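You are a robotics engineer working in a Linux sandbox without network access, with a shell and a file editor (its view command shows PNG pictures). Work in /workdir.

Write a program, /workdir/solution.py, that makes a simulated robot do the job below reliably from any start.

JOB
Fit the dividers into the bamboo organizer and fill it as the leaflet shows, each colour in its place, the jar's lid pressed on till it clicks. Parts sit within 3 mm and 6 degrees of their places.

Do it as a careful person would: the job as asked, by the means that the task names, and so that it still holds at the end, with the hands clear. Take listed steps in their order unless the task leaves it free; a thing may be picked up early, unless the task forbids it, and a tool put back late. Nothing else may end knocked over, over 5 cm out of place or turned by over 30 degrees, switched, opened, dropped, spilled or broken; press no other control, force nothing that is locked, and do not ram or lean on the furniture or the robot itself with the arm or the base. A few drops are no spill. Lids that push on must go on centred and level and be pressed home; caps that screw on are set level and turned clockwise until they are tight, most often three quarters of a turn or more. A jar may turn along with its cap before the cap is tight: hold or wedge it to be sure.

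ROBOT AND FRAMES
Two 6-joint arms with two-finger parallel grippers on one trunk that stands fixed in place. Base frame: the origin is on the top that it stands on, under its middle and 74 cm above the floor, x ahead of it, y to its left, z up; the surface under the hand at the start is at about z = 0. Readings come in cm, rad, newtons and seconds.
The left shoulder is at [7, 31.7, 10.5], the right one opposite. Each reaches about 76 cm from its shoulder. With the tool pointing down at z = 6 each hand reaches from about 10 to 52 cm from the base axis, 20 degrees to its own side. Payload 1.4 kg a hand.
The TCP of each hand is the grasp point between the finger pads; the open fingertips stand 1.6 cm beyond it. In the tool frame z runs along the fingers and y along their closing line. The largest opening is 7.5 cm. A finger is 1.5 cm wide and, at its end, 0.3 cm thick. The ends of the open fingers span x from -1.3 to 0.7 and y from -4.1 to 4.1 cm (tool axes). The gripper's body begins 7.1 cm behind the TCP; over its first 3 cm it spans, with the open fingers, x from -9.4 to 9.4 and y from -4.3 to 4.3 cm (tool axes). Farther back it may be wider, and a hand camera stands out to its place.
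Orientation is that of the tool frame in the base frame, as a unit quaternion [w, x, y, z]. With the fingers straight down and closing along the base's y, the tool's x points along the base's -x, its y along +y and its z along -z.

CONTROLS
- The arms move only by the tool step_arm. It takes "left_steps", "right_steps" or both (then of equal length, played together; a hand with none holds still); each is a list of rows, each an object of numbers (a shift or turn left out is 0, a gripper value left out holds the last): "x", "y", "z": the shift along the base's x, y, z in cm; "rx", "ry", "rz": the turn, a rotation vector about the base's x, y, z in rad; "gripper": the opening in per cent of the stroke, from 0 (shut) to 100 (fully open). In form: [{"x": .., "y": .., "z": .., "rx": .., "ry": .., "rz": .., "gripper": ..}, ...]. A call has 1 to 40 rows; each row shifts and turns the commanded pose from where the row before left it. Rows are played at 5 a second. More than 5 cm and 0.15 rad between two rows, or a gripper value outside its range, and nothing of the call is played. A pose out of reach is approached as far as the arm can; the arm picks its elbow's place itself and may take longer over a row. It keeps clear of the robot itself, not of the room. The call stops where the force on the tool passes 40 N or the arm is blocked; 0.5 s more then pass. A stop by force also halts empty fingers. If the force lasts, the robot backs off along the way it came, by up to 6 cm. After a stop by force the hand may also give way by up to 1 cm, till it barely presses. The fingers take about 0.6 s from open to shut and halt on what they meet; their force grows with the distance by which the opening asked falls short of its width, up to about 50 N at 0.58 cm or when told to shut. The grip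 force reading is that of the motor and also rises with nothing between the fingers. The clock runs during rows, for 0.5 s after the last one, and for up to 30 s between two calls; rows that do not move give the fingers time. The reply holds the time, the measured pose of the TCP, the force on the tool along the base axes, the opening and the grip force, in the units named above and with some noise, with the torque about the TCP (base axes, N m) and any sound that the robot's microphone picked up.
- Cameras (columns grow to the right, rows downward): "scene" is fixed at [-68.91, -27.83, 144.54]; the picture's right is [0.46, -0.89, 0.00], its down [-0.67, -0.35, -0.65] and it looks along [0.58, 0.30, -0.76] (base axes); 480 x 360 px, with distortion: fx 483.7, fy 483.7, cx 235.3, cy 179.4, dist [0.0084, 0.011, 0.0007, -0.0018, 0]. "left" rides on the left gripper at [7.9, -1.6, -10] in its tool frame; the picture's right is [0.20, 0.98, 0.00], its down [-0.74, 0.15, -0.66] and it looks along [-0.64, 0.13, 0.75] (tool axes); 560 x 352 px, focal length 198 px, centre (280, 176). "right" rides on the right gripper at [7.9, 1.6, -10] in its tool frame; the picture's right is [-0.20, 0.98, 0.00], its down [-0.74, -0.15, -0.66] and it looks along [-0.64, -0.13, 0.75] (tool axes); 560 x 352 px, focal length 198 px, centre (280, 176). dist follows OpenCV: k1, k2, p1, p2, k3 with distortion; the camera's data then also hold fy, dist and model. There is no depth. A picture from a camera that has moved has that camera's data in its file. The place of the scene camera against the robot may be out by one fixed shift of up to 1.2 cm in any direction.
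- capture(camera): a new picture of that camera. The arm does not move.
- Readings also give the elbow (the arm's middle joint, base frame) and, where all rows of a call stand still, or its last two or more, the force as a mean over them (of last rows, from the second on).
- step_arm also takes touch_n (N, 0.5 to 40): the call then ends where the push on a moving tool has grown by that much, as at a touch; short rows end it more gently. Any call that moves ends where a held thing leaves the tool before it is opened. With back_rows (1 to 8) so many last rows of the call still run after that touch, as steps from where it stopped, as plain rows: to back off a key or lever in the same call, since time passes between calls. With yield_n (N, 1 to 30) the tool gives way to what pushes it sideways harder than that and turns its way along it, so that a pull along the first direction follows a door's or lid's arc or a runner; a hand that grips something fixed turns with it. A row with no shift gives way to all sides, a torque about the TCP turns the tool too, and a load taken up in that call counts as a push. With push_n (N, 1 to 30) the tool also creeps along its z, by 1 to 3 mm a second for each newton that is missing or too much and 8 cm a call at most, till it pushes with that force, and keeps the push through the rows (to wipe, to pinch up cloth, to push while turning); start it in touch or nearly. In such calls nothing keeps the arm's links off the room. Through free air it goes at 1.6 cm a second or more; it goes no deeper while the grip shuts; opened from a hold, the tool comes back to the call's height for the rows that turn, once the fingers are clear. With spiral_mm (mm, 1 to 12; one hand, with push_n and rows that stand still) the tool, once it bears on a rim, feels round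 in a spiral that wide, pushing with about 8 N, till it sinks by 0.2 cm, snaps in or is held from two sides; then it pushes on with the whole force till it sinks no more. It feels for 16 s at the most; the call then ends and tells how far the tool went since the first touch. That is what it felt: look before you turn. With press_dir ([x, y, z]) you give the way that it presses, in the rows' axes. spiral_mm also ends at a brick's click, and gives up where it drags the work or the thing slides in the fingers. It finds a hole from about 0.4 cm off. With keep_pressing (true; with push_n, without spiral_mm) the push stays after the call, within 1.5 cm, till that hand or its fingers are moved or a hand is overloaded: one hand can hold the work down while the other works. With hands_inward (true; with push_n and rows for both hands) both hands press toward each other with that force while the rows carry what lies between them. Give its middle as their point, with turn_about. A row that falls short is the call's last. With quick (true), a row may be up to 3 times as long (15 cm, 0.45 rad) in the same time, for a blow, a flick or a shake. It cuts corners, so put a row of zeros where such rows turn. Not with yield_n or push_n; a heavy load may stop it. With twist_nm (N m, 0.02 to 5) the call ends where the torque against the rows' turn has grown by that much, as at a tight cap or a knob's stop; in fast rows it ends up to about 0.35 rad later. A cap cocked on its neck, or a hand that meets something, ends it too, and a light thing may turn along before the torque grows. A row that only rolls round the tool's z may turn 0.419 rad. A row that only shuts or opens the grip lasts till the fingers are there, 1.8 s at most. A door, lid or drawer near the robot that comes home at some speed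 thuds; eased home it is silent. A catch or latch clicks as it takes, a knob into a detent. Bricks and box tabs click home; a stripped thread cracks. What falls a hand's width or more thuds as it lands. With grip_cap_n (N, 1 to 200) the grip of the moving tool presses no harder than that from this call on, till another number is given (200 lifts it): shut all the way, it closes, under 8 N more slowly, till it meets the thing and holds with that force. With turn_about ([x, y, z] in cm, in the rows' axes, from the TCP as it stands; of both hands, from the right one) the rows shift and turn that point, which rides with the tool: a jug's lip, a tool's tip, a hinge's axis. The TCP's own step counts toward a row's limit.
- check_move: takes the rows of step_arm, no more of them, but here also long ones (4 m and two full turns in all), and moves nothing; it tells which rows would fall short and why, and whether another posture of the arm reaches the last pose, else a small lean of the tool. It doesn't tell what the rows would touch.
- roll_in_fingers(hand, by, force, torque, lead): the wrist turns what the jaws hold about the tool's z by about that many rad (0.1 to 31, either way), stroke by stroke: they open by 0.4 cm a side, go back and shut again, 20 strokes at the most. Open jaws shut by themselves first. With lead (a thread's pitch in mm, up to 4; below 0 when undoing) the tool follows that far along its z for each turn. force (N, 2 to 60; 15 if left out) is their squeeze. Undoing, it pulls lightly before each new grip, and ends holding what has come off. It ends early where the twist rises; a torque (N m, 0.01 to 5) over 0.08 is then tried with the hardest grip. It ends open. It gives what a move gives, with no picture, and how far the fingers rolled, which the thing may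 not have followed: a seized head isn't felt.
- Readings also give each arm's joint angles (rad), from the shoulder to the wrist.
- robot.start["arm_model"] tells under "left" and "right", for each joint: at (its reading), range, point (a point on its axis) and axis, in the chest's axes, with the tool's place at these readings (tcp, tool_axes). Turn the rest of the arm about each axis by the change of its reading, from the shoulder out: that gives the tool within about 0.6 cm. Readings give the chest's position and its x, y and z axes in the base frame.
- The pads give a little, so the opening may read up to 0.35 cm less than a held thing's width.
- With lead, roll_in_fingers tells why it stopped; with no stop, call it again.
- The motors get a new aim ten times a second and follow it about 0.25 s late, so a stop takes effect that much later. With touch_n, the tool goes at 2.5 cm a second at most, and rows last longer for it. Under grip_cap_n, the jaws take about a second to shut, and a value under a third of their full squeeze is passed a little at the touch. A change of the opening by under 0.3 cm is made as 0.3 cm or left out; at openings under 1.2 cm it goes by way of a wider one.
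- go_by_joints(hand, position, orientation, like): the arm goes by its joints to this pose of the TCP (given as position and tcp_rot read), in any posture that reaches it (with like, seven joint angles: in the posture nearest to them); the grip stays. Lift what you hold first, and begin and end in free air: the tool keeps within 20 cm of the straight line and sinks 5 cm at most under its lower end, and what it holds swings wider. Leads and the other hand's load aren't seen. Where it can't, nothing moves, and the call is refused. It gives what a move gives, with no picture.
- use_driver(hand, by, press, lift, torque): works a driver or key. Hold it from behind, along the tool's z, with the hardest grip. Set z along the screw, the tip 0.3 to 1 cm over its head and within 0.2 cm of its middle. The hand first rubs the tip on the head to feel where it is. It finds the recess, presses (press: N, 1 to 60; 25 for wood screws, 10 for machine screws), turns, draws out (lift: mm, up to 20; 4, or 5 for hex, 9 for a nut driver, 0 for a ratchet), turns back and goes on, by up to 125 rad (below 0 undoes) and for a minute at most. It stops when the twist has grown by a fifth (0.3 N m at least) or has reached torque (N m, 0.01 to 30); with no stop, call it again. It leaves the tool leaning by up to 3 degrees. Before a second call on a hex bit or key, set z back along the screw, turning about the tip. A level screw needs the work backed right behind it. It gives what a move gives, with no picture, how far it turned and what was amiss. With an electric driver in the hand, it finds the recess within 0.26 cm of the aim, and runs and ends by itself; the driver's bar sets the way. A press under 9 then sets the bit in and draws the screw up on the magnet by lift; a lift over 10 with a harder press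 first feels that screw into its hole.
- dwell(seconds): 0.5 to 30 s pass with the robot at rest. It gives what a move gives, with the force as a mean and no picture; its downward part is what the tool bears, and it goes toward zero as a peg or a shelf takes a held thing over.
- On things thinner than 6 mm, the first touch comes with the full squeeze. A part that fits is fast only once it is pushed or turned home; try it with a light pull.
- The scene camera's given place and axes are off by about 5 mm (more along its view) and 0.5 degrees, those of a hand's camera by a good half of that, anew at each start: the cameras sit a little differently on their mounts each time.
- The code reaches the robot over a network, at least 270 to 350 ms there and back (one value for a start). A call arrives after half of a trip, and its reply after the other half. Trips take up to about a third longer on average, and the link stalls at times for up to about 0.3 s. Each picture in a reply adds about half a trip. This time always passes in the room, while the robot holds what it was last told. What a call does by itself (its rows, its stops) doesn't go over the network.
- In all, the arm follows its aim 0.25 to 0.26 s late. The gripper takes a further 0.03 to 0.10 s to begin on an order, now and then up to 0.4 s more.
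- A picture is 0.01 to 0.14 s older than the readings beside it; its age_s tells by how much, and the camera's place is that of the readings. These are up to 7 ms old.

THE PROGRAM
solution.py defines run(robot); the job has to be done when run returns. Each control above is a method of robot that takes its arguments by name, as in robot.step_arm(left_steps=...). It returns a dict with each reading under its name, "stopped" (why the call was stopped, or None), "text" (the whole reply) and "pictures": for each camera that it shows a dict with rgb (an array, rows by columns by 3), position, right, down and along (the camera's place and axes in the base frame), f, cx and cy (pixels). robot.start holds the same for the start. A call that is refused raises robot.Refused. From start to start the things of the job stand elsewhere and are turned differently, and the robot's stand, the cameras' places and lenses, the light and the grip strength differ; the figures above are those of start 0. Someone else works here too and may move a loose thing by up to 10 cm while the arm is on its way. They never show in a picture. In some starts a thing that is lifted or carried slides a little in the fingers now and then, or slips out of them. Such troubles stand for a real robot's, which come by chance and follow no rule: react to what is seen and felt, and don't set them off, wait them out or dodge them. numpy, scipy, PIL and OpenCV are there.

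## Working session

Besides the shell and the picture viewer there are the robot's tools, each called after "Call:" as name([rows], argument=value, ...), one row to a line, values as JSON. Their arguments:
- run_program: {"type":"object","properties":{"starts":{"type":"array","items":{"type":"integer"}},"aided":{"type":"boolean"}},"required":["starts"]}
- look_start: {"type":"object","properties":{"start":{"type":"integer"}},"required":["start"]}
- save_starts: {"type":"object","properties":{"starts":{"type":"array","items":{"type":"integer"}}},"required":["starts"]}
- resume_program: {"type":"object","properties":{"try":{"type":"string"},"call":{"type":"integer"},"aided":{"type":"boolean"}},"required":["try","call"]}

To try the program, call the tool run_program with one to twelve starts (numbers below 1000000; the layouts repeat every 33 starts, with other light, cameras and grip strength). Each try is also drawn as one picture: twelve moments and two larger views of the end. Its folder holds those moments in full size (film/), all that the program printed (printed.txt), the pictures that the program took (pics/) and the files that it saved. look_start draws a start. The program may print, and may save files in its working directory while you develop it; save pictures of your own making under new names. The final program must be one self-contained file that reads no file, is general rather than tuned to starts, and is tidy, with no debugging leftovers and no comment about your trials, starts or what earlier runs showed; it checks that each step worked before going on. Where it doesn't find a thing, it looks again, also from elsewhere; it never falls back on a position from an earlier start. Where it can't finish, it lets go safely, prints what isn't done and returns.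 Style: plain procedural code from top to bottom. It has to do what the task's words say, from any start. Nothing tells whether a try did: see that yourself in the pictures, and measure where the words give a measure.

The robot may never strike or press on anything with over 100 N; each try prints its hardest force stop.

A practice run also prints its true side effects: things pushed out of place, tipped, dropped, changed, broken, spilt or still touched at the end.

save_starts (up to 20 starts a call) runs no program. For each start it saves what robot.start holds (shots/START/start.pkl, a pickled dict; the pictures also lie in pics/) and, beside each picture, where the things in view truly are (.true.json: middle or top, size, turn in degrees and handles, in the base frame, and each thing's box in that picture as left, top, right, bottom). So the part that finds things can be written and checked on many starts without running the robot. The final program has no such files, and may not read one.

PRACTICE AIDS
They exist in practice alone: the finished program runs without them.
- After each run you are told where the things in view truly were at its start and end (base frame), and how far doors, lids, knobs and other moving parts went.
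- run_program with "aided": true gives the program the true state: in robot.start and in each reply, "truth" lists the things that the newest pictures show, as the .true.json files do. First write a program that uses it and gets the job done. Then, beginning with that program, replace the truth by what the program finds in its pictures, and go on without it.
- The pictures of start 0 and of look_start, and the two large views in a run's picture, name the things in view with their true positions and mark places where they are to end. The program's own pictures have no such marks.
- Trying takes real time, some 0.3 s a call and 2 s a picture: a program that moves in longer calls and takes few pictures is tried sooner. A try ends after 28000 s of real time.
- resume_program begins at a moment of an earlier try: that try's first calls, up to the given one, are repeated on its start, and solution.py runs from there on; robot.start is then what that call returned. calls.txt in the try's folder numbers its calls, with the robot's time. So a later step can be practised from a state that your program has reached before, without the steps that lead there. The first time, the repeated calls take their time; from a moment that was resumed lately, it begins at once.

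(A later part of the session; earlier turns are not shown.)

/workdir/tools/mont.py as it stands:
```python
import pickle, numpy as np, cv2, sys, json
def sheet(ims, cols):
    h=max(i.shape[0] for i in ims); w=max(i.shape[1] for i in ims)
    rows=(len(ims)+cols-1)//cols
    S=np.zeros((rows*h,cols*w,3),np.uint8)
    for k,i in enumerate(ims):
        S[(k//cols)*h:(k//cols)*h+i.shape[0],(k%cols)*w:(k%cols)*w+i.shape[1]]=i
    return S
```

```bash
cd /workdir; cat src/j_drag.py src/y_survey.py src/z_run.py; cat tools/devrun.py
```

```text
# ---------------------------------------------------------------- sliding the organizer and the rack

def about_base(radius, azimuth, turn):
    """Poses on the table around the arm's base. At turn 0 their x points at the base."""
    return pose(*ARM_BASE, yaw=azimuth) @ pose(radius, yaw=np.pi + turn)


def polar(T):
    """The radius, azimuth and turn that about_base takes for this pose."""
    out = T[:2, 3] - ARM_BASE
    azimuth = np.arctan2(out[1], out[0])
    return norm(out), azimuth, wrap(yaw_of(T) - azimuth - np.pi)


def outline_of(name):
    """Points round a thing and what rides with it, a little over the table."""
    corners = corners_of(riding_with(name))[:, :2]
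    hull = corners[ConvexHull(corners).vertices]
    points = np.vstack([np.linspace(a, b, int(norm(b - a) / 1.5) + 1, endpoint=False)
                        for a, b in zip(hull, np.roll(hull, 1, 0))])
    return np.c_[points, np.full(len(points), 1.35)]


def room_on_table(name, places, names):
    """The gap that a thing keeps to these others at each pose, or -1 where the table may end."""
    balls = np.pad(outline_of(name), ((0, 0), (0, 1)))
    gaps = np.full(len(places), -1.0)
    supported = np.flatnonzero((places[:, :2, 3] @ S.table[:, :2].T + S.table[:, 2]).max(1) < 1)
    for some in np.array_split(supported, len(supported) // 5000 + 1):
        gaps[some] = clearance(places[some], balls, names, 1.0)
    return gaps


def known_table():
    """The edges of the part of the table that is known, since things stand on it."""
    feet = [carry(place_of(name), SHAPES[name].corners) for name in S.known + ['trunk', 'arm base']]
    return ConvexHull(np.vstack(feet)[:, :2]).equations


def wall_grips():
    """Grips on the organizer's four walls, with their costs."""
    side, along, turn, tilt = combinations(range(4), [-0.7, -0.35, 0, 0.35, 0.7], [0, np.pi], TILTS[1::2])
    out, half = np.where(side % 2, 10.5, 7.7), np.where(side % 2, 7.2, 10)
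    grips = pose(yaw=side * np.pi / 2) @ grip_at(along * half, out, RIM - 1.4, turn, tilt)
    return grips, 3 * abs(along) + 2 * tilt


def clamp_grips():
    """Grips that clamp two neighbouring dividers, and with them the rack, with their costs."""
    pairs = np.array([(-5.1, 5.1), (-1.7, 7.5), (1.7, 7.5), (5.1, 10.3)])
    pair, along, turn, tilt, roll = combinations(range(4), [-0.8, -0.4, 0, 0.4, 0.8, 0.95], [0, np.pi],
                                                 np.array([10, 25, 36, 44, 50, 56]) * DEG, [-0.15, 0, 0.15])
    x, y = along * pairs[pair, 1] * np.cos(turn - np.pi), pairs[pair, 0]
    costs = 0.3 * np.hypot(x, y) + 3 * tilt + 40 * abs(roll) + 4 * (along > 0.9)
    return grip_at(x, y, 3.2 + 0.7 * tilt, turn, tilt, roll), costs


def effort_for(name, places, rise, costs, names=()):
    """The least cost of gripping a part at each of these places, if its grips cost this much."""
    usable = np.flatnonzero(np.isfinite(costs))
    usable = usable[::1 + len(usable) // 50]
    tools = places[:, None, None] @ PARTS[name].grips[usable, ::1 if name == 'stand' else 3]
    efforts = effort(tools, rise)
    if names:
        efforts = crowding(tools[..., None, :, :], efforts, HAND_BALLS + [0, 0, 0, 0.4], names)
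    return (efforts.min(2) + costs[usable]).min(1, initial=25)


def cost_of_filling(places):
    """How badly each pose of the organizer suits the arm for filling it."""
    radius, azimuth, turn = polar(place_of('rack'))
    rack, total = about_base(min(radius, 56), azimuth, np.pi * (abs(turn) > 2)), 0
    for name in DIVIDERS[::2] + ['stand', 'red polish', 'jar']:
        costs = PARTS[name].costs
        if name in DIVIDERS:
            costs = costs + effort(rack @ S.frames[name].local @ PARTS[name].grips[:, 0], 2.5)
        total += 6 * effort_for(name, places @ PARTS[name].place, 5.5, costs)
    return total


def cost_of_emptying(places):
    """How badly each pose of the rack suits the arm for taking out the dividers."""
    costs = []
    for name in riding_with('rack')[1:]:
        # The hand can only take a divider from the end of the rack that faces the arm.
        facing = PARTS[name].grips[:, 0, 0, 0] * (np.cos(polar(place_of('rack'))[2]) + 0.4) > 0
        costs.append(effort_for(name, places @ S.frames[name].local, 2.5,
                                np.where(facing, PARTS[name].costs, np.inf)))
    return 20 * (np.max(costs, 0) - 1.6).clip(0)


def outside_organizer(places, points):
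    """How far each set of points stays outside the organizer at each of its poses."""
    local = carry(inverse(places), points.reshape(-1, 3))[..., :2]
    return (abs(local) - SHAPES['organizer'].half[:2]).max(-1).reshape(len(places), len(points), -1).min(-1)


def cost_to_rack(places):
    """What it costs to serve the rack with the organizer at each of these poses."""
    rack = place_of('rack')
    radius, aside, turn = combinations([46, 50, 53, 56, 59], np.arange(-16, 17, 4) * DEG, [-0.35, 0, 0.35])
    goals = about_base(radius, polar(rack)[1] + aside, turn)
    others = [name for name in obstacles('rack') if name not in riding_with('organizer')]
    goals = np.array([rack, *goals[room_on_table('rack', goals, others) > 0.6]])
    costs = cost_of_emptying(goals) + apart(rack, goals) + 8 * (np.arange(len(goals)) > 0)
    overlap = (1.2 - outside_organizer(places, carry(goals, outline_of('rack')[::3]))).clip(0)
    total = (costs + 15 * overlap).min(1)
    grips, grip_costs = clamp_grips()
    grip_costs = grip_costs + cost_of_grips(rack @ grips, 0.3, wide_for(3.7), others)
    if costs[0] > 30 and np.isfinite(grip_costs.min()):
        # The hand camera has to pass beside the organizer while the rack is drawn in.
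        cameras = carry(rack @ grips[np.isfinite(grip_costs)], HAND_BALLS[10:11, :3])
        lanes = cameras + np.linspace(0, 9, 4)[:, None] * unit(np.r_[ARM_BASE - rack[:2, 3], 0])
        overlap = (3.2 - outside_organizer(places, lanes)).clip(0) * (cameras[:, 0, 2] < RIM + 3)
        total += (grip_costs[np.isfinite(grip_costs)] + 15 * overlap).min(1)
    return total


def way_on_table(name, cost_by_turn, cost_by_place=None):
    """Poses along a free way on which a thing slides to where it costs least, and the gain.

    The first cost is the same all round the arm's base, and the second may depend on the place.
    """
    radius, azimuth, turn = polar(place_of(name))
    steps = np.array([np.arange(-18, 9), np.arange(-26, 27), np.arange(-20, 21)], object)
    size = [len(step) for step in steps]
    cells = np.array(combinations(*steps)).T
    states = [radius, azimuth, turn] + cells * [1.25, 1.25 / max(radius, 45), 0.1]
    places, start = about_base(*states.T), np.flatnonzero(~cells.any(1))[0]
    gaps = room_on_table(name, places, obstacles(name))
    free = (gaps > min(0.25, gaps[start] - 0.2)) & (states[:, 0] > 24) & (gaps != -1)
    free[start] = True
    weights = 1 + 12 * np.exp(-gaps / 0.3)
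    ends, lengths = [], []
    for move in np.array(combinations(*[[-1, 0, 1]] * 3)).T[:13]:
        a = np.flatnonzero(free & ((cells + move >= cells[0]) & (cells + move <= cells[-1])).all(1))
        b = a + move @ [size[1] * size[2], size[2], 1]
        ends.append(np.array([a, b])[:, free[b]])
        lengths.append(norm(move) * (weights[a] + weights[b])[free[b]] / 2)
    graph = csr_matrix((np.hstack(lengths), np.hstack(ends)), shape=(len(cells),) * 2)
    total, before = dijkstra(graph, directed=False, indices=start, return_predecessors=True)
    by_turn = cost_by_turn(places.reshape(*size, 4, 4)[:, 26].reshape(-1, 4, 4))
    total += np.broadcast_to(by_turn.reshape(size[0], 1, -1), size).ravel() + weights
    some = np.r_[start, np.argsort(total)[:min(np.isfinite(total).sum(), 9000):3]]
    total = total[some] + (cost_by_place(places[some]) if cost_by_place else 0)
    way = [some[total.argmin()]]
    while way[-1] != start:
        way.append(before[way[-1]])
    way = np.repeat(states[way[::-1]], 2, 0)
    for _ in range(4):
        way[1:-1] = (way[:-2] + 2 * way[1:-1] + way[2:]) / 4
    return about_base(*way.T), total[0] - total.min()


def best_handle(name, way, grips, costs, width):
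    """The grip that takes a thing farthest along a way, and the part of the way that it covers."""
    costs = costs + cost_of_grips(way[0] @ grips, 0.3, wide_for(width), obstacles())
    grips, costs = grips[np.isfinite(costs)], costs[np.isfinite(costs)]
    reached = np.zeros(len(grips), int)
    for k in range(1, len(way)):
        going = np.flatnonzero(reached == k - 1)
        tools = way[k] @ grips[going]
        fine = np.isfinite(strain(tools) + strain(tools @ BACK))
        if k % 2 and fine.any():
            fine[fine] = clearance(tools[fine], hand_balls(loose_for(width)), obstacles(name)) > 0.4
        reached[going[fine]] = k
    if not reached.any():
        raise Trouble(f'there is no grip for sliding the {name}')
    best = np.argmax(reached + 15 * (reached == len(way) - 1) - costs - 1e3 * (reached == 0))
    TRACE('handle', name, (reached[best], len(way) - 1, costs[best]), grips[best])
    return grips[best], way[:reached[best] + 1]


def drag(name, *costs_of):
    """Slide the organizer by a wall, or the rack by two dividers, to where it costs least."""
    (grips, costs), width, force = (wall_grips(), 1.0, 30) if name == 'organizer' else (clamp_grips(), 3.7, 8)
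    for _ in range(6):
        way, gain = way_on_table(name, *costs_of)
        TRACE('way', name, gain, way)
        if gain < 8:
            return
        grip, way = best_handle(name, way, grips, costs, width)
        close_on(name, grip, width, force, 0.3)
        attach(name, 'hand')
        held, first = relative('hand', name), to_twist(inverse(way[0]) @ place_of(name))
        fading = np.linspace(1, 0, len(way))
        play([reading_for(raised(place @ from_twist(share * first) @ held, 0.15))
              for place, share in zip(way, fading)] + [reading_for(way[-1] @ held)])
        let_go(width)
        place = place_of(name)
        set_frame(name, None, pose(*place[:2, 3], 0, yaw_of(place)), EXACT)
        loosen_on_table(name, 0.7, 0.08)
        look()


def arrange():
    """Slide the organizer and the rack to where the arm can work at both."""
    drag('organizer', cost_of_filling, cost_to_rack)
    drag('rack', cost_of_emptying)


def make_way_for(name):
    """Slide the organizer to where this part, as it can be taken, can also be put in."""
    item = PARTS[name]
    seat = inverse(place_of('organizer')) @ seat_of(name)
    costs = cost_of_taking(name).min(1) + item.costs
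    around_it = obstacles('organizer')
    drag('organizer', lambda places: 3 * effort_for(name, places @ seat, item.entry + 1.5, costs),
         lambda places: 3 * effort_for(name, places @ seat, item.entry + 1.5, costs, around_it))


# ---------------------------------------------------------------- the survey

# Poses for looking round: radius and azimuth about the arm's base, height and tilt.
NEAR_LOOKS = [(27, 25, 17, 22), (27, -10, 17, 22), (23, -20, 15, 6), (27, -45, 17, 22), (23, -50, 15, 6),
              (22, -80, 15, 6), (16, -70, 14.5, 0), (16, -25, 14.5, 0), (23, 10, 15, 6)]
FAR_LOOKS = [(42, 12, 15, 30), (44, -14, 15, 34), (38, -35, 15, 22), (36, -58, 15, 22), (30, -78, 15, 15)]


def go_and_look_from(radius, azimuth, height, tilt):
    travel(around(radius, azimuth * DEG, height, tilt * DEG))
    return take_picture()


def missing():
    return [name for name in LOOSE_THINGS if name not in S.known or name in S.lost]


def survey():
    """Look over the table and find everything on it."""
    pictures = [go_and_look_from(*place) for place in NEAR_LOOKS]
    S.table_colour = colour_of_table(pictures)
    views = [make_view(pictures[k]) for k in (2, 8, 1, 0, 3, 4, 5, 7, 6)]
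    for view in views[:3]:
        fit_fingers(view)
    for view in views[:5]:
        observe(view, sought=['organizer'])
    if 'organizer' not in S.known:
        raise Trouble('the organizer was not found')
    find_leaflet(views[:7])
    turn_organizer_right(views[:4])
    for view in views:
        observe(view)
    note_reply(S.reply)
    radius, azimuth, _ = polar(place_of('organizer'))
    views = [look_at(about_base(radius, azimuth + aside, 0)[:3, 3] + [0, 0, 3], azimuth + aside, tilt=28 * DEG)
             for aside in (8 * DEG, -8 * DEG)]
    turn_organizer_right(views)
    for view in views:
        observe(view)
    for place in FAR_LOOKS:
        if missing():
            observe(make_view(go_and_look_from(*place)))
    S.table = known_table()


# ---------------------------------------------------------------- the job

def search_for(name):
    """Look for a lost thing round its last place, and then all over the table."""
    radius, azimuth, _ = polar(place_of(name))
    spots = [(radius, azimuth, 0), (radius - 7, azimuth + 6 / radius, -0.5), (radius - 7, azimuth - 6 / radius, 0.5),
             (radius + 7, azimuth, 0)] + [(r + 6, a * DEG, 0) for r, a, _, _ in NEAR_LOOKS + FAR_LOOKS]
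    for radius, azimuth, aside in spots:
        if name in S.known and name not in S.lost:
            return
        try:
            look_at(about_base(radius, azimuth, 0)[:3, 3], azimuth + aside, name)
        except Trouble:
            continue
    raise Trouble(f'the {name} was not found')


def error_of(name):
    """How far a part is from its seat: sideways, and up or down at its worst corner."""
    offset = off_seat(name)
    return norm(offset[:2]), abs(offset[2]) + abs(offset[3:5]) @ SHAPES[name].half[1::-1]


def inspect(name):
    """Look at a part in its place until the camera has measured it."""
    seat = seat_of(name)
    azimuth = polar(seat)[1]
    if name in DIVIDERS:
        headings = sorted(azimuth + wrap(yaw_of(seat) + np.array([-2.2, -0.9, 0.9, 2.2]) - azimuth),
                          key=lambda heading: abs(heading - azimuth))[:3]
    elif name in look(name).seen and error_of(name)[0] < 0.13:
        return
    else:
        headings = azimuth + np.array([0, 0.8, -0.8])
    for heading in headings:
        if name in look_at(seat[:3, 3] + [0, 0, 3], heading, name).seen:
            return
    S.lost.add(name)


def sits_well(name):
    aside, height = error_of(name)
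    TRACE('sits', name, off_seat(name), name in S.lost)
    return name not in S.lost and aside < 0.22 and height < 0.35


def recover():
    """After a trouble, see what the fingers hold and take the hand clear."""
    name, S.held = S.held, None
    send([{}] * 3)
    if name and still_holds():
        S.held = name
    elif name:
        set_frame(name, *S.taken_from, EXACT)
        allow_for_moving(name)
        S.lost.add(name)
        TRACE('dropped', name, place_of('hand')[:3, 3], None)
        set_opening(wide_for(S.gripped_width))
    look()


def see_to(name):
    """Get a part into its place, trying again when something goes wrong. Tells if it is there."""
    item = PARTS[name]
    for _ in range(8):
        try:
            for needed in ('organizer', item.home, S.frames[name].parent, name):
                if needed not in (None, 'hand', S.held):
                    search_for(needed)
            if name not in DIVIDERS + ['lid'] and S.frames[name].parent == item.home and error_of(name)[1] < 0.35:
                centre(name)
            else:
                if not S.held:
                    try:
                        choose_grip(name)
                    except Trouble:
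                        make_way_for(name)
                    pick_up(name)
                put_in(name)
            inspect(name)
            if sits_well(name):
                return True
        except Trouble as trouble:
            TRACE('trouble', name, trouble, None)
            recover()
            if 'not found' in str(trouble):
                break
    return False
"""dev harness: counts calls, logs to log.txt, stores snapshots"""
import sys,pickle,os,time,traceback,copy; sys.path.insert(0,'/workdir'); sys.path.insert(0,'/workdir/tools')
os.environ['OMP_NUM_THREADS']='1'
import main as M
from main import *
np.set_printoptions(precision=2,suppress=True,linewidth=200)
D=SimpleNamespace(n=0,looks=0,truth=None,t0=time.time())
def log(*a):
    with open('log.txt','a') as f: print('%4d'%D.n,*a,file=f)
def snapshot():
    return {k:v for k,v in vars(S).items() if k not in('robot','reply')}|{'reply':{k:v for k,v in S.reply.items() if k!='pictures'},'calls':D.n,'looks':D.looks}
def save(tag): pickle.dump(snapshot(),open(f'snap_{tag}.pkl','wb')); log('SNAP',tag)
def restore(path):
    d=pickle.load(open(path,'rb')); D.n=d.pop('calls'); D.looks=d.pop('looks'); vars(S).update(d)
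class Wrap:
    def __init__(s,r): s.r=r; s.start=r.start; s.Refused=r.Refused
    def step_arm(s,**k):
        D.n+=1; r=s.r.step_arm(**k)
        if r['stopped']: log('STOP',r['stopped'])
        if 'heard' in r['text']: log('SOUND',r.get('heard'))
        return r
    def capture(s,**k):
        D.n+=1; r=s.r.capture(**k); D.truth=r.get('truth'); D.looks+=1
        if D.truth: watch(D.truth)
        if k['camera']=='left':
            d=snapshot(); d['covariance']=d['covariance']; p=dict(r['pictures']['left'])
            pickle.dump((d,p,D.truth),open('look_%04d.pkl'%D.n,'wb'))
        return r
def pol(T):
    o=T[:2,3]-ARM_BASE; az=np.arctan2(o[1],o[0]); return 'r%.0f az%.0f h%.0f'%(norm(o),az/DEG,wrap(yaw_of(T)+np.pi-az)/DEG)
def tilt(G): return np.arctan2(G[:2,2]@-G[:2,0],-G[2,2]*norm(G[:2,0]))/DEG
def trace(k,name,a,b):
    if k=='grip': log('grip',name,'cost %.1f'%a,b[:3,3],'tilt %.0f'%tilt(b))
    elif k=='handle': log('handle',name,np.array(a),b[:3,3],'tilt %.0f'%tilt(b))
    elif k=='way': log('way',name,a,pol(b[0]),'->',pol(b[-1]))
    elif k in('over','start'): log(k,name,deg(a),b)
    elif k=='flip': log('flip',np.array(name))
    elif k in SHAPES or k=='fingers': pass
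    elif k=='follow':
        if a.share<0.6: log('weak',name,'%.2f len %d'%(a.share,a.length))
    elif k=='found':
        if a[:3,3].any(): log('FOUND',name,a[:3,3],'->',place_of(name)[:3,3])
    elif k=='sits': log('SITS',name,deg(a),'LOST' if b else '')
    elif k=='trouble': log('TROUBLE',name,a,'at',[f.name for f in traceback.extract_tb(a.__traceback__)][1:])
    else: log(k,name,a,b)
M.TRACE=trace
def begin(robot,snap=None):
    S.robot=Wrap(robot)
    if snap: restore(snap)
    else: start_estimates(robot.start)
def deg(t): return np.r_[t[:3],t[3:]/DEG]
def status(name):
    log('  off',deg(off_seat(name)),'lag',difference(S.aim,S.reading)[:3],'F',np.array(S.reply['left_contact_force']),'op %.2f'%S.opening,'inhand',deg(to_twist(inverse(D.grip)@relative(name,'hand'))) if S.held else '')
def begin_at(robot,run,call,closely=()):
    """resume right after the capture of a look"""
    d,p,tr=pickle.load(open(f'/workdir/runs/{run}/look_{call:04d}.pkl','rb')); D.n=d.pop('calls'); D.looks=d.pop('looks'); vars(S).update(d)
    S.robot=SimpleNamespace(capture=lambda camera:{'pictures':{'left':p}}); look(*closely); S.robot=Wrap(robot)

NAMES={'organizer':'bamboo organizer','stand':'lipstick stand','jar':'cotton swab jar','lid':'jar lid'}
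def true_name(n): return NAMES.get(n) or (' '.join(n.split()[-2:]).replace('polish','nail polish'))
D.seen={}; D.hand=None
def watch(truth):
    """log true disturbances: things that moved on the table, parts that slid in the fingers"""
    for t in truth:
        n=t['name']
        if 'divider' in n or 'centre' not in t: continue
        c=np.array(t['centre']); old=D.seen.get(n); D.seen[n]=(c,t['tilt'])
        mine=[k for k in SHAPES if true_name(k)==n]
        if old and not(mine and S.frames[mine[0]].parent) and (norm(c-old[0])>0.7 or abs(t['tilt']-old[1])>10): log('TRUE moved',n,old[0],'->',c,'tilt',t['tilt'])
    if S.held in PARTS and S.frames[S.held].parent=='hand':
        n=S.held; c=(place_of(n)@pose(z=SHAPES[n].half[2]))[:3,3]; ts=[t for t in truth if t['name']==true_name(n)]
        if ts:
            t=min(ts,key=lambda t:norm(t['centre']-c)); e=t['centre']-c; et=t['tilt']-np.arccos(min(1,place_of(n)[2,2]))/DEG
            if abs(e[2])>0.35 or abs(et)>4: log('TRUE inhand',n,e,'tilt',t['tilt'],'(%.0f)'%et,'op',S.opening)
```

```bash
cd /workdir; export OMP_NUM_THREADS=1 OPENBLAS_NUM_THREADS=1; cat tools/over.py tools/see.py tools/sumlog.py tools/hist.py tools/ed.py; python3 tools/over.py 018 divider | head -70
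```

```text
"""over.py RUNNO: true minus estimated offset of the held part against its seat at the last look before going in"""
from see import *
import re
from devrun import true_name
M.TRACE=lambda *a:None
pat=sys.argv[2] if len(sys.argv)>2 else 'divider'
for d in sorted(glob.glob(f'/workdir/runs/{int(sys.argv[1]):03d}_start*')):
    L=open(d+'/log.txt').read().split('\n'); run=d.split('/')[-1]; looks=sorted(int(f[-8:-4]) for f in glob.glob(d+'/look_*')); done=set()
    for i,l in enumerate(L):
        m=re.match(r' *(\d+) over (.*?) \[',l)
        if not m or not re.search(pat,m[2]) or m[2] in done: continue
        n=m[2]; done.add(n); c=max(k for k in looks if k<=int(m[1])); v,tr=replay(run,c,[PARTS[n].home])
        nxt=next(x for x in L[i:] if re.search('TROUBLE|SITS',x)); T=truth_things(tr)
        cen=(place_of(n)@pose(z=SHAPES[n].half[2]))[:3,3]; ts=[t for t in tr if t['name']==true_name(n)]
        if not ts or 'organizer' not in T: continue
        t=min(ts,key=lambda t:norm(t['centre']-cen)); seat=inverse(place_of('organizer'))@seat_of(n)
        e=carry(inverse(T['organizer']@seat),np.array(t['centre']))[0]-carry(inverse(seat_of(n)),cen)[0]
        H=relative('hand',n); sd=np.sqrt(np.diag(uncertainty(n,PARTS[n].home)))
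        print(run[9:],c,n[:9],e,'tilt %d/%.1f'%(t['tilt'],np.arccos(place_of(n)[2,2])/DEG),'grip %.1f t%.0f'%(H[0,3],np.arccos(-H[2,2])/DEG),'sd',np.r_[sd[:3],sd[4:]/DEG],'FAIL' if 'TROUBLE' in nxt or 'LOST' in nxt else '')
        if 'TROUBLE' in nxt and run[9:] in('2','15'): break
"""see.py RUN call... [k=2] [crop=x0,y0,x1,y1] [raw=1] : replay looks and overlay"""
from lab import *
import glob
def load(run,call):
    d,p,tr=pickle.load(open(f'/workdir/runs/{run}/look_{call:04d}.pkl','rb')); d.pop('calls'); d.pop('looks'); vars(S).update(d); return p,tr
def replay(run,call,closely=()):
    p,tr=load(run,call); S.robot=SimpleNamespace(capture=lambda camera:{'pictures':{'left':p}})
    mv=M.make_view; keep=[]
    M.make_view=lambda q:keep.append(mv(q)) or keep[0]
    try: seen=M.look(*closely)
    finally: M.make_view=mv
    return keep[0],tr
if __name__=='__main__':
    o=dict(a.split('=') for a in sys.argv[2:] if '=' in a); ims=[]
    for c in [int(a) for a in sys.argv[2:] if '=' not in a]:
        v,tr=replay(sys.argv[1],c,o['closely'].split(',') if 'closely' in o else ()); k=float(o.get('k',1)); k=int(k); crop=eval(o.get('crop','(0,0,560,280)'))
        print(c,'seen',sorted(v.seen),'lost',S.lost)
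        if o.get('raw'): ims.append(cv2.resize(v.rgb[crop[1]:crop[3],crop[0]:crop[2],::-1].astype(np.uint8),None,fx=k,fy=k,interpolation=cv2.INTER_CUBIC))
        if o.get('raw')!='2': ims.append(overlay(v,k=k,crop=crop))
        cv2.putText(ims[-1],str(c),(3,14),0,.5,(0,0,255),2)
    cv2.imwrite('/workdir/v/a.png',sheet(ims,int(o.get('n',3))))
"""sumlog.py RUNNO [pattern]: short summary of a batch"""
import sys,glob,re
pat=sys.argv[2] if len(sys.argv)>2 else 'TRUE|TROUBLE|CRASH|Error|FOUND|dropped|STOP|thud'
for d in sorted(glob.glob(f'/workdir/runs/{int(sys.argv[1]):03d}_start*'),key=lambda d:int(d.split('start')[-1])):
    L=open(d+'/log.txt').read().split('\n'); n=int(d.split('start')[-1])
    bad=[re.search('RESULT (.*) False',l)[1] for l in L if re.search('RESULT .* False',l)]
    print('==',n,'(%d)'%(n%33),'ok',sum('RESULT' in l and 'True' in l for l in L),'bad',bad,[l.split()[0]+'c '+l.split()[2][:4]+'s' for l in L if ' time ' in l])
    last=None;k=0
    for l in L:
        if re.search(pat,l):
            l=re.sub(' +',' ',l).replace('[ ','[').replace("'",''); key=re.sub(r'[-\d.]+','',l).replace(' ','')
            if key!=last:
                k+=1
                if k<=int(sys.argv[3] if len(sys.argv)>3 else 12): print('  ',l[:150])
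            last=key
"""hist.py RUN name [from to]: estimate of a thing before each look"""
from see import *
run,name=sys.argv[1:3]; lo,hi=map(int,sys.argv[3:5]) if len(sys.argv)>3 else (0,9999)
for f in sorted(glob.glob(f'/workdir/runs/{run}/look_*.pkl')):
    c=int(f[-8:-4])
    if lo<=c<=hi:
        p,tr=load(run,c); T=place_of(name); t=truth_things(tr or []).get(name)
        print(c,T[:3,3],'%.0f'%(yaw_of(T)/DEG),S.frames[name].parent,'lost' if name in S.lost else '', '' if t is None else ('true',t[:3,3],'%.0f'%(yaw_of(t)/DEG)))
def sub(p,old,new,count=1):
    p='/workdir/src/'+p; s=open(p).read(); assert s.count(old)>=1,('NOT FOUND',old[:60]); assert count!=1 or s.count(old)==1,('MANY',old[:60]); open(p,'w').write(s.replace(old,new))
def fn(p,name,new):
    """replace a top-level function"""
    import re
    p='/workdir/src/'+p; s=open(p).read(); m=re.search(r'^def %s\(.*?(?=^\S|\Z)'%name,s[:],re.S|re.M)
    a=s.index('def %s('%name); b=re.search(r'\n\n\n(?=\S)',s[a:]); b=a+b.start()+1 if b else len(s)
    open(p,'w').write(s[:a]+new.strip('\n')+'\n'+s[b:] if new.strip() else s[:a]+s[b+2:])
1 65 first lon [0.13 0.   0.04] tilt 3/3.2 grip 1.5 t25 sd [0.08 0.02 0.06 0.66 0.17] 
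1 100 second lo [ 0.05 -0.04 -0.04] tilt 3/3.1 grip 4.6 t23 sd [0.05 0.03 0.11 0.56 0.16] 
1 133 first cro [-0.04  0.04 -0.  ] tilt 4/4.4 grip -0.2 t24 sd [0.06 0.01 0.07 0.49 0.15] 
1 170 second cr [0.12 0.08 0.04] tilt 4/4.8 grip -0.2 t24 sd [0.06 0.01 0.07 0.47 0.14] 
1 219 short div [ 0.08  0.09 -0.03] tilt 6/6.3 grip 1.4 t16 sd [0.08 0.02 0.09 0.88 0.19] FAIL
11 85 first lon [-0.07 -0.04  0.06] tilt 3/3.4 grip 0.4 t15 sd [0.09 0.02 0.08 0.83 0.16] 
11 120 second lo [-0.03  0.05 -0.05] tilt 2/3.0 grip 0.3 t23 sd [0.09 0.02 0.07 0.71 0.17] 
11 157 first cro [ 0.11 -0.01 -0.08] tilt 3/4.4 grip -0.3 t23 sd [0.06 0.02 0.07 0.51 0.15] 
11 200 second cr [ 0.15 -0.04 -0.01] tilt 3/4.2 grip -0.3 t23 sd [0.06 0.02 0.07 0.52 0.15] 
11 238 short div [ 0.1  -0.07  0.04] tilt 6/6.5 grip 1.5 t24 sd [0.13 0.02 0.11 1.43 0.23] 
15 105 first lon [-0.    0.03 -0.04] tilt 3/3.6 grip 0.5 t23 sd [0.09 0.02 0.07 0.65 0.18] 
15 144 second lo [ 0.28 -0.03 -0.11] tilt 2/3.7 grip 0.6 t30 sd [0.06 0.02 0.04 0.47 0.15] FAIL
19 69 first lon [-0.03 -0.12 -0.07] tilt 3/3.1 grip 0.4 t32 sd [0.05 0.02 0.04 0.36 0.15] 
19 110 second lo [0.06 0.03 0.04] tilt 3/3.3 grip 0.4 t32 sd [0.05 0.02 0.04 0.35 0.14] 
2 116 first lon [ 0.2   0.   -0.12] tilt 3/3.3 grip 0.3 t32 sd [0.08 0.02 0.05 0.46 0.15] FAIL
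5 76 first lon [ 0.1   0.07 -0.18] tilt 1/3.0 grip 0.6 t30 sd [0.08 0.02 0.06 0.58 0.17] 
5 118 second lo [ 0.19 -0.05  0.02] tilt 3/3.4 grip 0.5 t32 sd [0.07 0.02 0.05 0.45 0.16] 
5 163 first cro [ 0.13 -0.04  0.19] tilt 5/4.3 grip -0.6 t32 sd [0.06 0.01 0.06 0.42 0.13] 
5 205 second cr [-0.06  0.02  0.07] tilt 4/4.1 grip -0.6 t32 sd [0.05 0.01 0.05 0.4  0.13] 
5 246 short div [0.09 0.   0.03] tilt 6/6.0 grip 1.6 t32 sd [0.13 0.02 0.1  1.48 0.22] 
6 95 first lon [-0.17 -0.01 -0.07] tilt 3/3.2 grip 0.4 t32 sd [0.07 0.02 0.05 0.49 0.15] 
6 131 second lo [ 0.03 -0.02  0.06] tilt 3/3.0 grip 0.4 t32 sd [0.07 0.02 0.05 0.49 0.15] 
6 167 first cro [ 0.12 -0.08  0.02] tilt 3/4.3 grip -0.9 t32 sd [0.06 0.01 0.05 0.4  0.14] 
6 202 second cr [0.11 0.01 0.01] tilt 4/4.4 grip -0.8 t32 sd [0.05 0.01 0.05 0.35 0.13] 
6 238 short div [0.1  0.04 0.05] tilt 5/6.6 grip 1.4 t23 sd [0.07 0.02 0.08 0.73 0.19] FAIL
9 69 first lon [-0.27 -0.03  0.04] tilt 3/2.9 grip 0.3 t24 sd [0.1  0.02 0.08 0.81 0.16] 
9 106 second lo [ 0.13 -0.07 -0.16] tilt 2/3.4 grip 4.1 t23 sd [0.05 0.02 0.1  0.53 0.15] 
9 141 first cro [0.08 0.03 0.02] tilt 4/4.4 grip -0.3 t15 sd [0.07 0.02 0.08 0.65 0.15] 
9 179 second cr [ 0.13 -0.   -0.02] tilt 3/4.3 grip -0.4 t23 sd [0.07 0.01 0.07 0.55 0.14] 
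9 215 short div [ 0.14  0.02 -0.03] tilt 6/6.5 grip 1.3 t16 sd [0.07 0.02 0.09 0.81 0.19] 
```

```bash
cd /workdir; ls runs | tr '\n' ' '; du -sh runs; df -h . | tail -1; ls runs/018_start15 | head -20; cat shots/0/pics/*scene.true.json | head -c 2500
```

```text
002_start1 004_start0 005_start0 006_start0 007_start1 007_start13 007_start19 007_start21 007_start35 007_start4 008_start35 009_start0 009_start1 009_start4 010_start10 010_start12 010_start14 010_start17 010_start22 010_start23 010_start29 010_start3 010_start32 010_start7 011_start0 011_start13 011_start3 012_start3 013_start0 013_start1 013_start13 013_start7 014_start0 014_start1 014_start13 014_start19 014_start3 014_start7 015_start1 016_start1 017_start1 018_start1 018_start11 018_start15 018_start19 018_start2 018_start5 018_start6 018_start9 3.3G	runs
/dev/vda        252G  5.8G   76G   8% /
calls.txt
film
film.png
log.txt
look_0002.pkl
look_0004.pkl
look_0006.pkl
look_0008.pkl
look_0010.pkl
look_0012.pkl
look_0014.pkl
look_0016.pkl
look_0018.pkl
look_0020.pkl
look_0022.pkl
look_0024.pkl
look_0026.pkl
look_0028.pkl
look_0030.pkl
look_0033.pkl
{"time_s": 0.0, "things": [{"name": "bamboo organizer", "centre": [37.6, 23.8, 2.3], "size": [22.0, 16.4, 4.6], "yaw": -140.0, "tilt": 0, "foot_top_z": [0.0, 4.6], "box": [216, 155, 271, 210]}, {"name": "long divider", "centre": [54.5, 43.6, 2.5], "size": [20.6, 0.4, 4.0], "yaw": -116.0, "tilt": 0, "foot_top_z": [0.5, 4.5], "box": [204, 121, 234, 156]}, {"name": "long divider", "centre": [51.4, 45.1, 2.5], "size": [20.6, 0.4, 4.0], "yaw": -116.0, "tilt": 0, "foot_top_z": [0.5, 4.5], "box": [197, 124, 226, 160]}, {"name": "cross divider", "centre": [48.4, 46.6, 2.5], "size": [15.0, 0.4, 4.0], "yaw": -116.0, "tilt": 0, "foot_top_z": [0.5, 4.5], "box": [194, 131, 216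, 159]}, {"name": "cross divider", "centre": [45.3, 48.2, 2.5], "size": [15.0, 0.4, 4.0], "yaw": -116.0, "tilt": 0, "foot_top_z": [0.5, 4.5], "box": [187, 134, 209, 163]}, {"name": "short divider", "centre": [42.3, 49.7, 2.5], "size": [10.2, 0.4, 4.0], "yaw": -116.0, "tilt": 0, "foot_top_z": [0.5, 4.5], "box": [184, 142, 199, 163]}, {"name": "red nail polish", "centre": [23.8, 16.1, 4.0], "size": [3.3, 3.3, 8.0], "yaw": -125.0, "tilt": 0, "foot_top_z": [0.0, 8.0], "box": [240, 205, 249, 224]}, {"name": "teal nail polish", "centre": [16.8, 20.5, 4.0], "size": [3.3, 3.3, 8.0], "yaw": -149.0, "tilt": 0, "foot_top_z": [0.0, 8.0], "box": [220, 215, 225, 233]}, {"name": "yellow nail polish", "centre": [16.3, 12.1, 4.0], "size": [3.3, 3.3, 8.0], "yaw": -99.0, "tilt": 0, "foot_top_z": [0.0, 8.0], "box": [241, 225, 250, 243]}, {"name": "blue nail polish", "centre": [5.7, 14.2, 4.0], "size": [3.3, 3.3, 8.0], "yaw": -109.0, "tilt": 0, "foot_top_z": [0.0, 8.0], "box": [221, 246, 230, 264]}, {"name": "lipstick stand", "centre": [34.3, -2.1, 2.7], "size": [10.8, 3.6, 5.4], "yaw": -130.0, "tilt": 0, "foot_top_z": [0.0, 5.4], "box": [291, 197, 315, 230]}, {"name": "pink lipstick", "centre": [30.7, 9.7, 3.6], "size": [2.0, 2.0, 7.2], "yaw": -105.0, "tilt": 0, "foot_top_z": [0.0, 7.2], "box": [266, 199, 272, 215]}, {"name": "orange lipstick", "centre": [33.2, 4.3, 3.6], "size": [2.0, 2.0, 7.2], "yaw": -163.0, "tilt": 0, "foot_top_z": [0.0, 7.2], "box": [282, 200, 288, 215]}, {"name": "purple lipstick", "centre": [24.0, 9.4, 3.6], "size": [2.0, 2.0, 7.2], "yaw": -108.0, "tilt": 0, "foot_top_z": [0.0, 7.2], "box": [258, 212, 265, 228]}, {"name": "cotton swab jar", "centre": [14.4, -2.9, 3.5], "size": [5.0, 5.0, 7.0], "yaw": -101.0, "tilt": 0, "foot_top_z": [0.0, 7.0], "box": [275, 244, 290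, 266]}, {"name": "jar lid",
```

```bash
cd /workdir/tools; export OMP_NUM_THREADS=1 OPENBLAS_NUM_THREADS=1; python3 see.py 018_start15 144 k=3 crop=130,40,430,330 raw=1 n=2 closely=organizer; cat lab.py
```

```text
144 seen ['organizer', 'rack', 'second long divider', 'stand'] lost set()
import sys,pickle,copy,time; sys.path.insert(0,'/workdir'); sys.path.insert(0,'/workdir/tools')
import main as M
from main import *
from mont import sheet
np.set_printoptions(precision=2,suppress=True,linewidth=170)
def truth_things(tr):
    """name -> pose from a truth list"""
    out={}; ds=[]
    for t in tr:
        n=t['name']; c=t['centre'] if 'centre' in t else None
        if c is None: continue
        T=pose(c[0],c[1],t['foot_top_z'][0],t['yaw']*DEG)
        if 'divider' in n: ds.append((n,T)); continue
        n={'bamboo organizer':'organizer','lipstick stand':'stand','cotton swab jar':'jar','jar lid':'lid'}.get(n,n.replace('nail ',''))
        if n in SHAPES and n!='leaflet': out[n]=T
    if len(ds)==5:
        c=np.mean([T[:3,3] for n,T in ds],0); R=pose(c[0],c[1],0,yaw_of(ds[0][1])); out['rack']=R
        for n,T in ds:
            y=(inverse(R)@T)[1,3]; out[min(SLOTS,key=lambda k:abs(SLOTS[k]-y))]=T
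    return out
def load7(n):
    L=pickle.load(open(f'/workdir/runs/007_start{n}/log.pkl','rb')); T={}
    for l in [L[0]['start']]+L[1:]:
        for k,v in truth_things(l['truth']).items(): T.setdefault(k,v)
    return L[0]['start'],L[1:-1],T
def overlay(view,names=None,k=2,crop=None,mask=True):
    im=cv2.resize(view.rgb[...,::-1].astype(np.uint8),None,fx=k,fy=k,interpolation=cv2.INTER_CUBIC)
    for n in names or S.known:
        e=visible_edges(view,[n])
        for p,a,b in zip(e.pixels,e.inner,e.outer):
            q=((p+0.5)*k-0.5); cv2.circle(im,(int(q[0]*16),int(q[1]*16)),12,(0,255,0) if a!=b else (255,255,0),-1,cv2.LINE_AA,4)
    if mask:
        c=cv2.resize(view.clear,None,fx=k,fy=k,interpolation=cv2.INTER_NEAREST); im[cv2.morphologyEx(c,cv2.MORPH_GRADIENT,np.ones((2,2)))>0]=(255,0,255)
    if crop: im=im[crop[1]*k:crop[3]*k,crop[0]*k:crop[2]*k]
    return im
def table_colour0(L):
    px=np.vstack([l['pic']['rgb'][:130:4,::4].reshape(-1,3) for l in L]).astype(float)
    c=np.median(px,0)
    for tol in (0.3,0.15,0.08,0.05):
        f=np.log((px+6)/(c+6)); m=(np.abs(f[:,0]-f[:,1])<tol)&(np.abs(f[:,2]-f[:,1])<tol)&(np.abs(f[:,1])<0.5)
        c=np.median(px[m],0)
    return c
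def setview(l):
    note_reply(l['r']); v=make_view(l['pic']); v.clear=clear_of_hand(v,FINGERS); note_reading(v.reading); return v
PAL=np.array([(90,90,90),(255,255,255),(0,0,0),(230,180,90),(250,240,190),(120,50,20),(255,0,0),(0,200,200),(255,255,0),(0,0,255),(255,130,200),(255,120,0),(150,0,200),(0,220,0)],float)[:,::-1]
def classes(v): return np.einsum('cyx,ck->yxk',v.likely/(v.likely.sum(0)+0.5),PAL).astype(np.uint8)
def debug_fit(v,names):
    ims=[]; orig=M.edge_peaks
    def eo(view,e,reach):
        o,c=orig(view,e,reach); im=view.rgb[...,::-1].astype(np.uint8).copy()
        for p,n,a,b in zip(e.pixels,e.normals,o[0],c[0]):
            if b>0.02: cv2.line(im,tuple((p*16).astype(int)),tuple(((p+n*a)*16).astype(int)),(0,int(255*min(1,2*b)),int(255*(1-min(1,2*b)))),1,cv2.LINE_AA,4)
            cv2.circle(im,tuple(p.round().astype(int)),0,(255,0,0),-1)
        cv2.putText(im,str(reach),(5,20),0,0.6,(0,0,255),2); ims.append(im[:260]); return o,c
    M.edge_peaks=eo; r=fit(v,names); M.edge_peaks=orig
    cv2.imwrite('/workdir/v/a.png',sheet([classes(v)[:260]]+ims,3)); return r
LEAF={0:(55.8,7.7,-35),1:(56.7,5.4,-31),2:(48.6,-13.9,-104),3:(54.7,-13.3,-93),4:(57.4,-11.3,-98),5:(55,-20,-84),6:(57.4,6.9,-52),7:(46.5,3.1,-53),8:(57.8,-15.4,-81),9:(61.6,18.8,-61),10:(61.6,-6.5,-95),11:(59.1,19.6,-42),12:(46.8,12.6,-40),13:(46.2,3.9,-41),14:(44.7,-10.2,-97),15:(44.9,4.8,-50),16:(54.2,-12.6,-103),17:(63,18.8,-52),18:(62.1,18.3,-40),19:(52.2,-15.1,-80),20:(51.4,9.2,-43),21:(60.1,23.5,-44),22:(45,-19,-69),23:(56.5,7.9,-59),24:(58.2,9.8,-27),25:(60.5,9.8,-63),26:(52.6,12.1,-33),27:(56.8,9,-55),28:(48.9,10.6,-45),29:(58.2,19.1,-34),30:(53.6,10.9,-49),31:(50.7,5.9,-53),32:(58.7,12.5,-49)}
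def layout(n):
    import glob,json
    tr=[]
    for f in sorted(glob.glob(f'/workdir/shots/{n}/pics/*.true.json'),key=lambda f:'scene' not in f):
        j=json.load(open(f)); j=j if isinstance(j,list) else j.get('things',j)
        for t in j:
            if not any(t['name']==u['name'] and t.get('centre')==u.get('centre') for u in tr): tr.append(t)
    T=truth_things(tr); x,y,a=LEAF[n]; T['leaflet']=pose(x,y,0,a*DEG)
    return pickle.load(open(f'/workdir/shots/{n}/start.pkl','rb')),T
def topview(T,k=3.4,extra=(),label=''):
    im=np.full((int(105*k),int(110*k),3),70,np.uint8); P=lambda p:np.stack([(65-p[...,1])*k,(92-p[...,0])*k],-1)
    for r in (45,55,65): cv2.circle(im,tuple(P(ARM_BASE).astype(int)),int(r*k),(100,100,100),1)
    cv2.circle(im,tuple(P(ARM_BASE).astype(int)),int(5*k),(0,0,0),-1); cv2.circle(im,tuple(P(np.zeros(2)).astype(int)),int(6*k),(0,0,0),-1)
    for n,X in T.items():
        m=SHAPES[n]; cv2.fillConvexPoly(im,cv2.convexHull(P(carry(X,m.corners)).astype(np.int32)),tuple(PAL[m.colours[-1]]) if n!='leaflet' else (160,160,160))
    for n in ('organizer','rack'):
        if n in T: q=P(carry(T[n],np.array([[0,0,0],[-9.,0,0]]))).astype(int); cv2.arrowedLine(im,tuple(q[0]),tuple(q[1]),(0,0,255),1,tipLength=.3)
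    for pts,c in extra: cv2.polylines(im,[P(np.array(pts)).astype(np.int32)],True,c,1)
    cv2.putText(im,label,(4,18),0,.6,(255,255,255),2); return im
```

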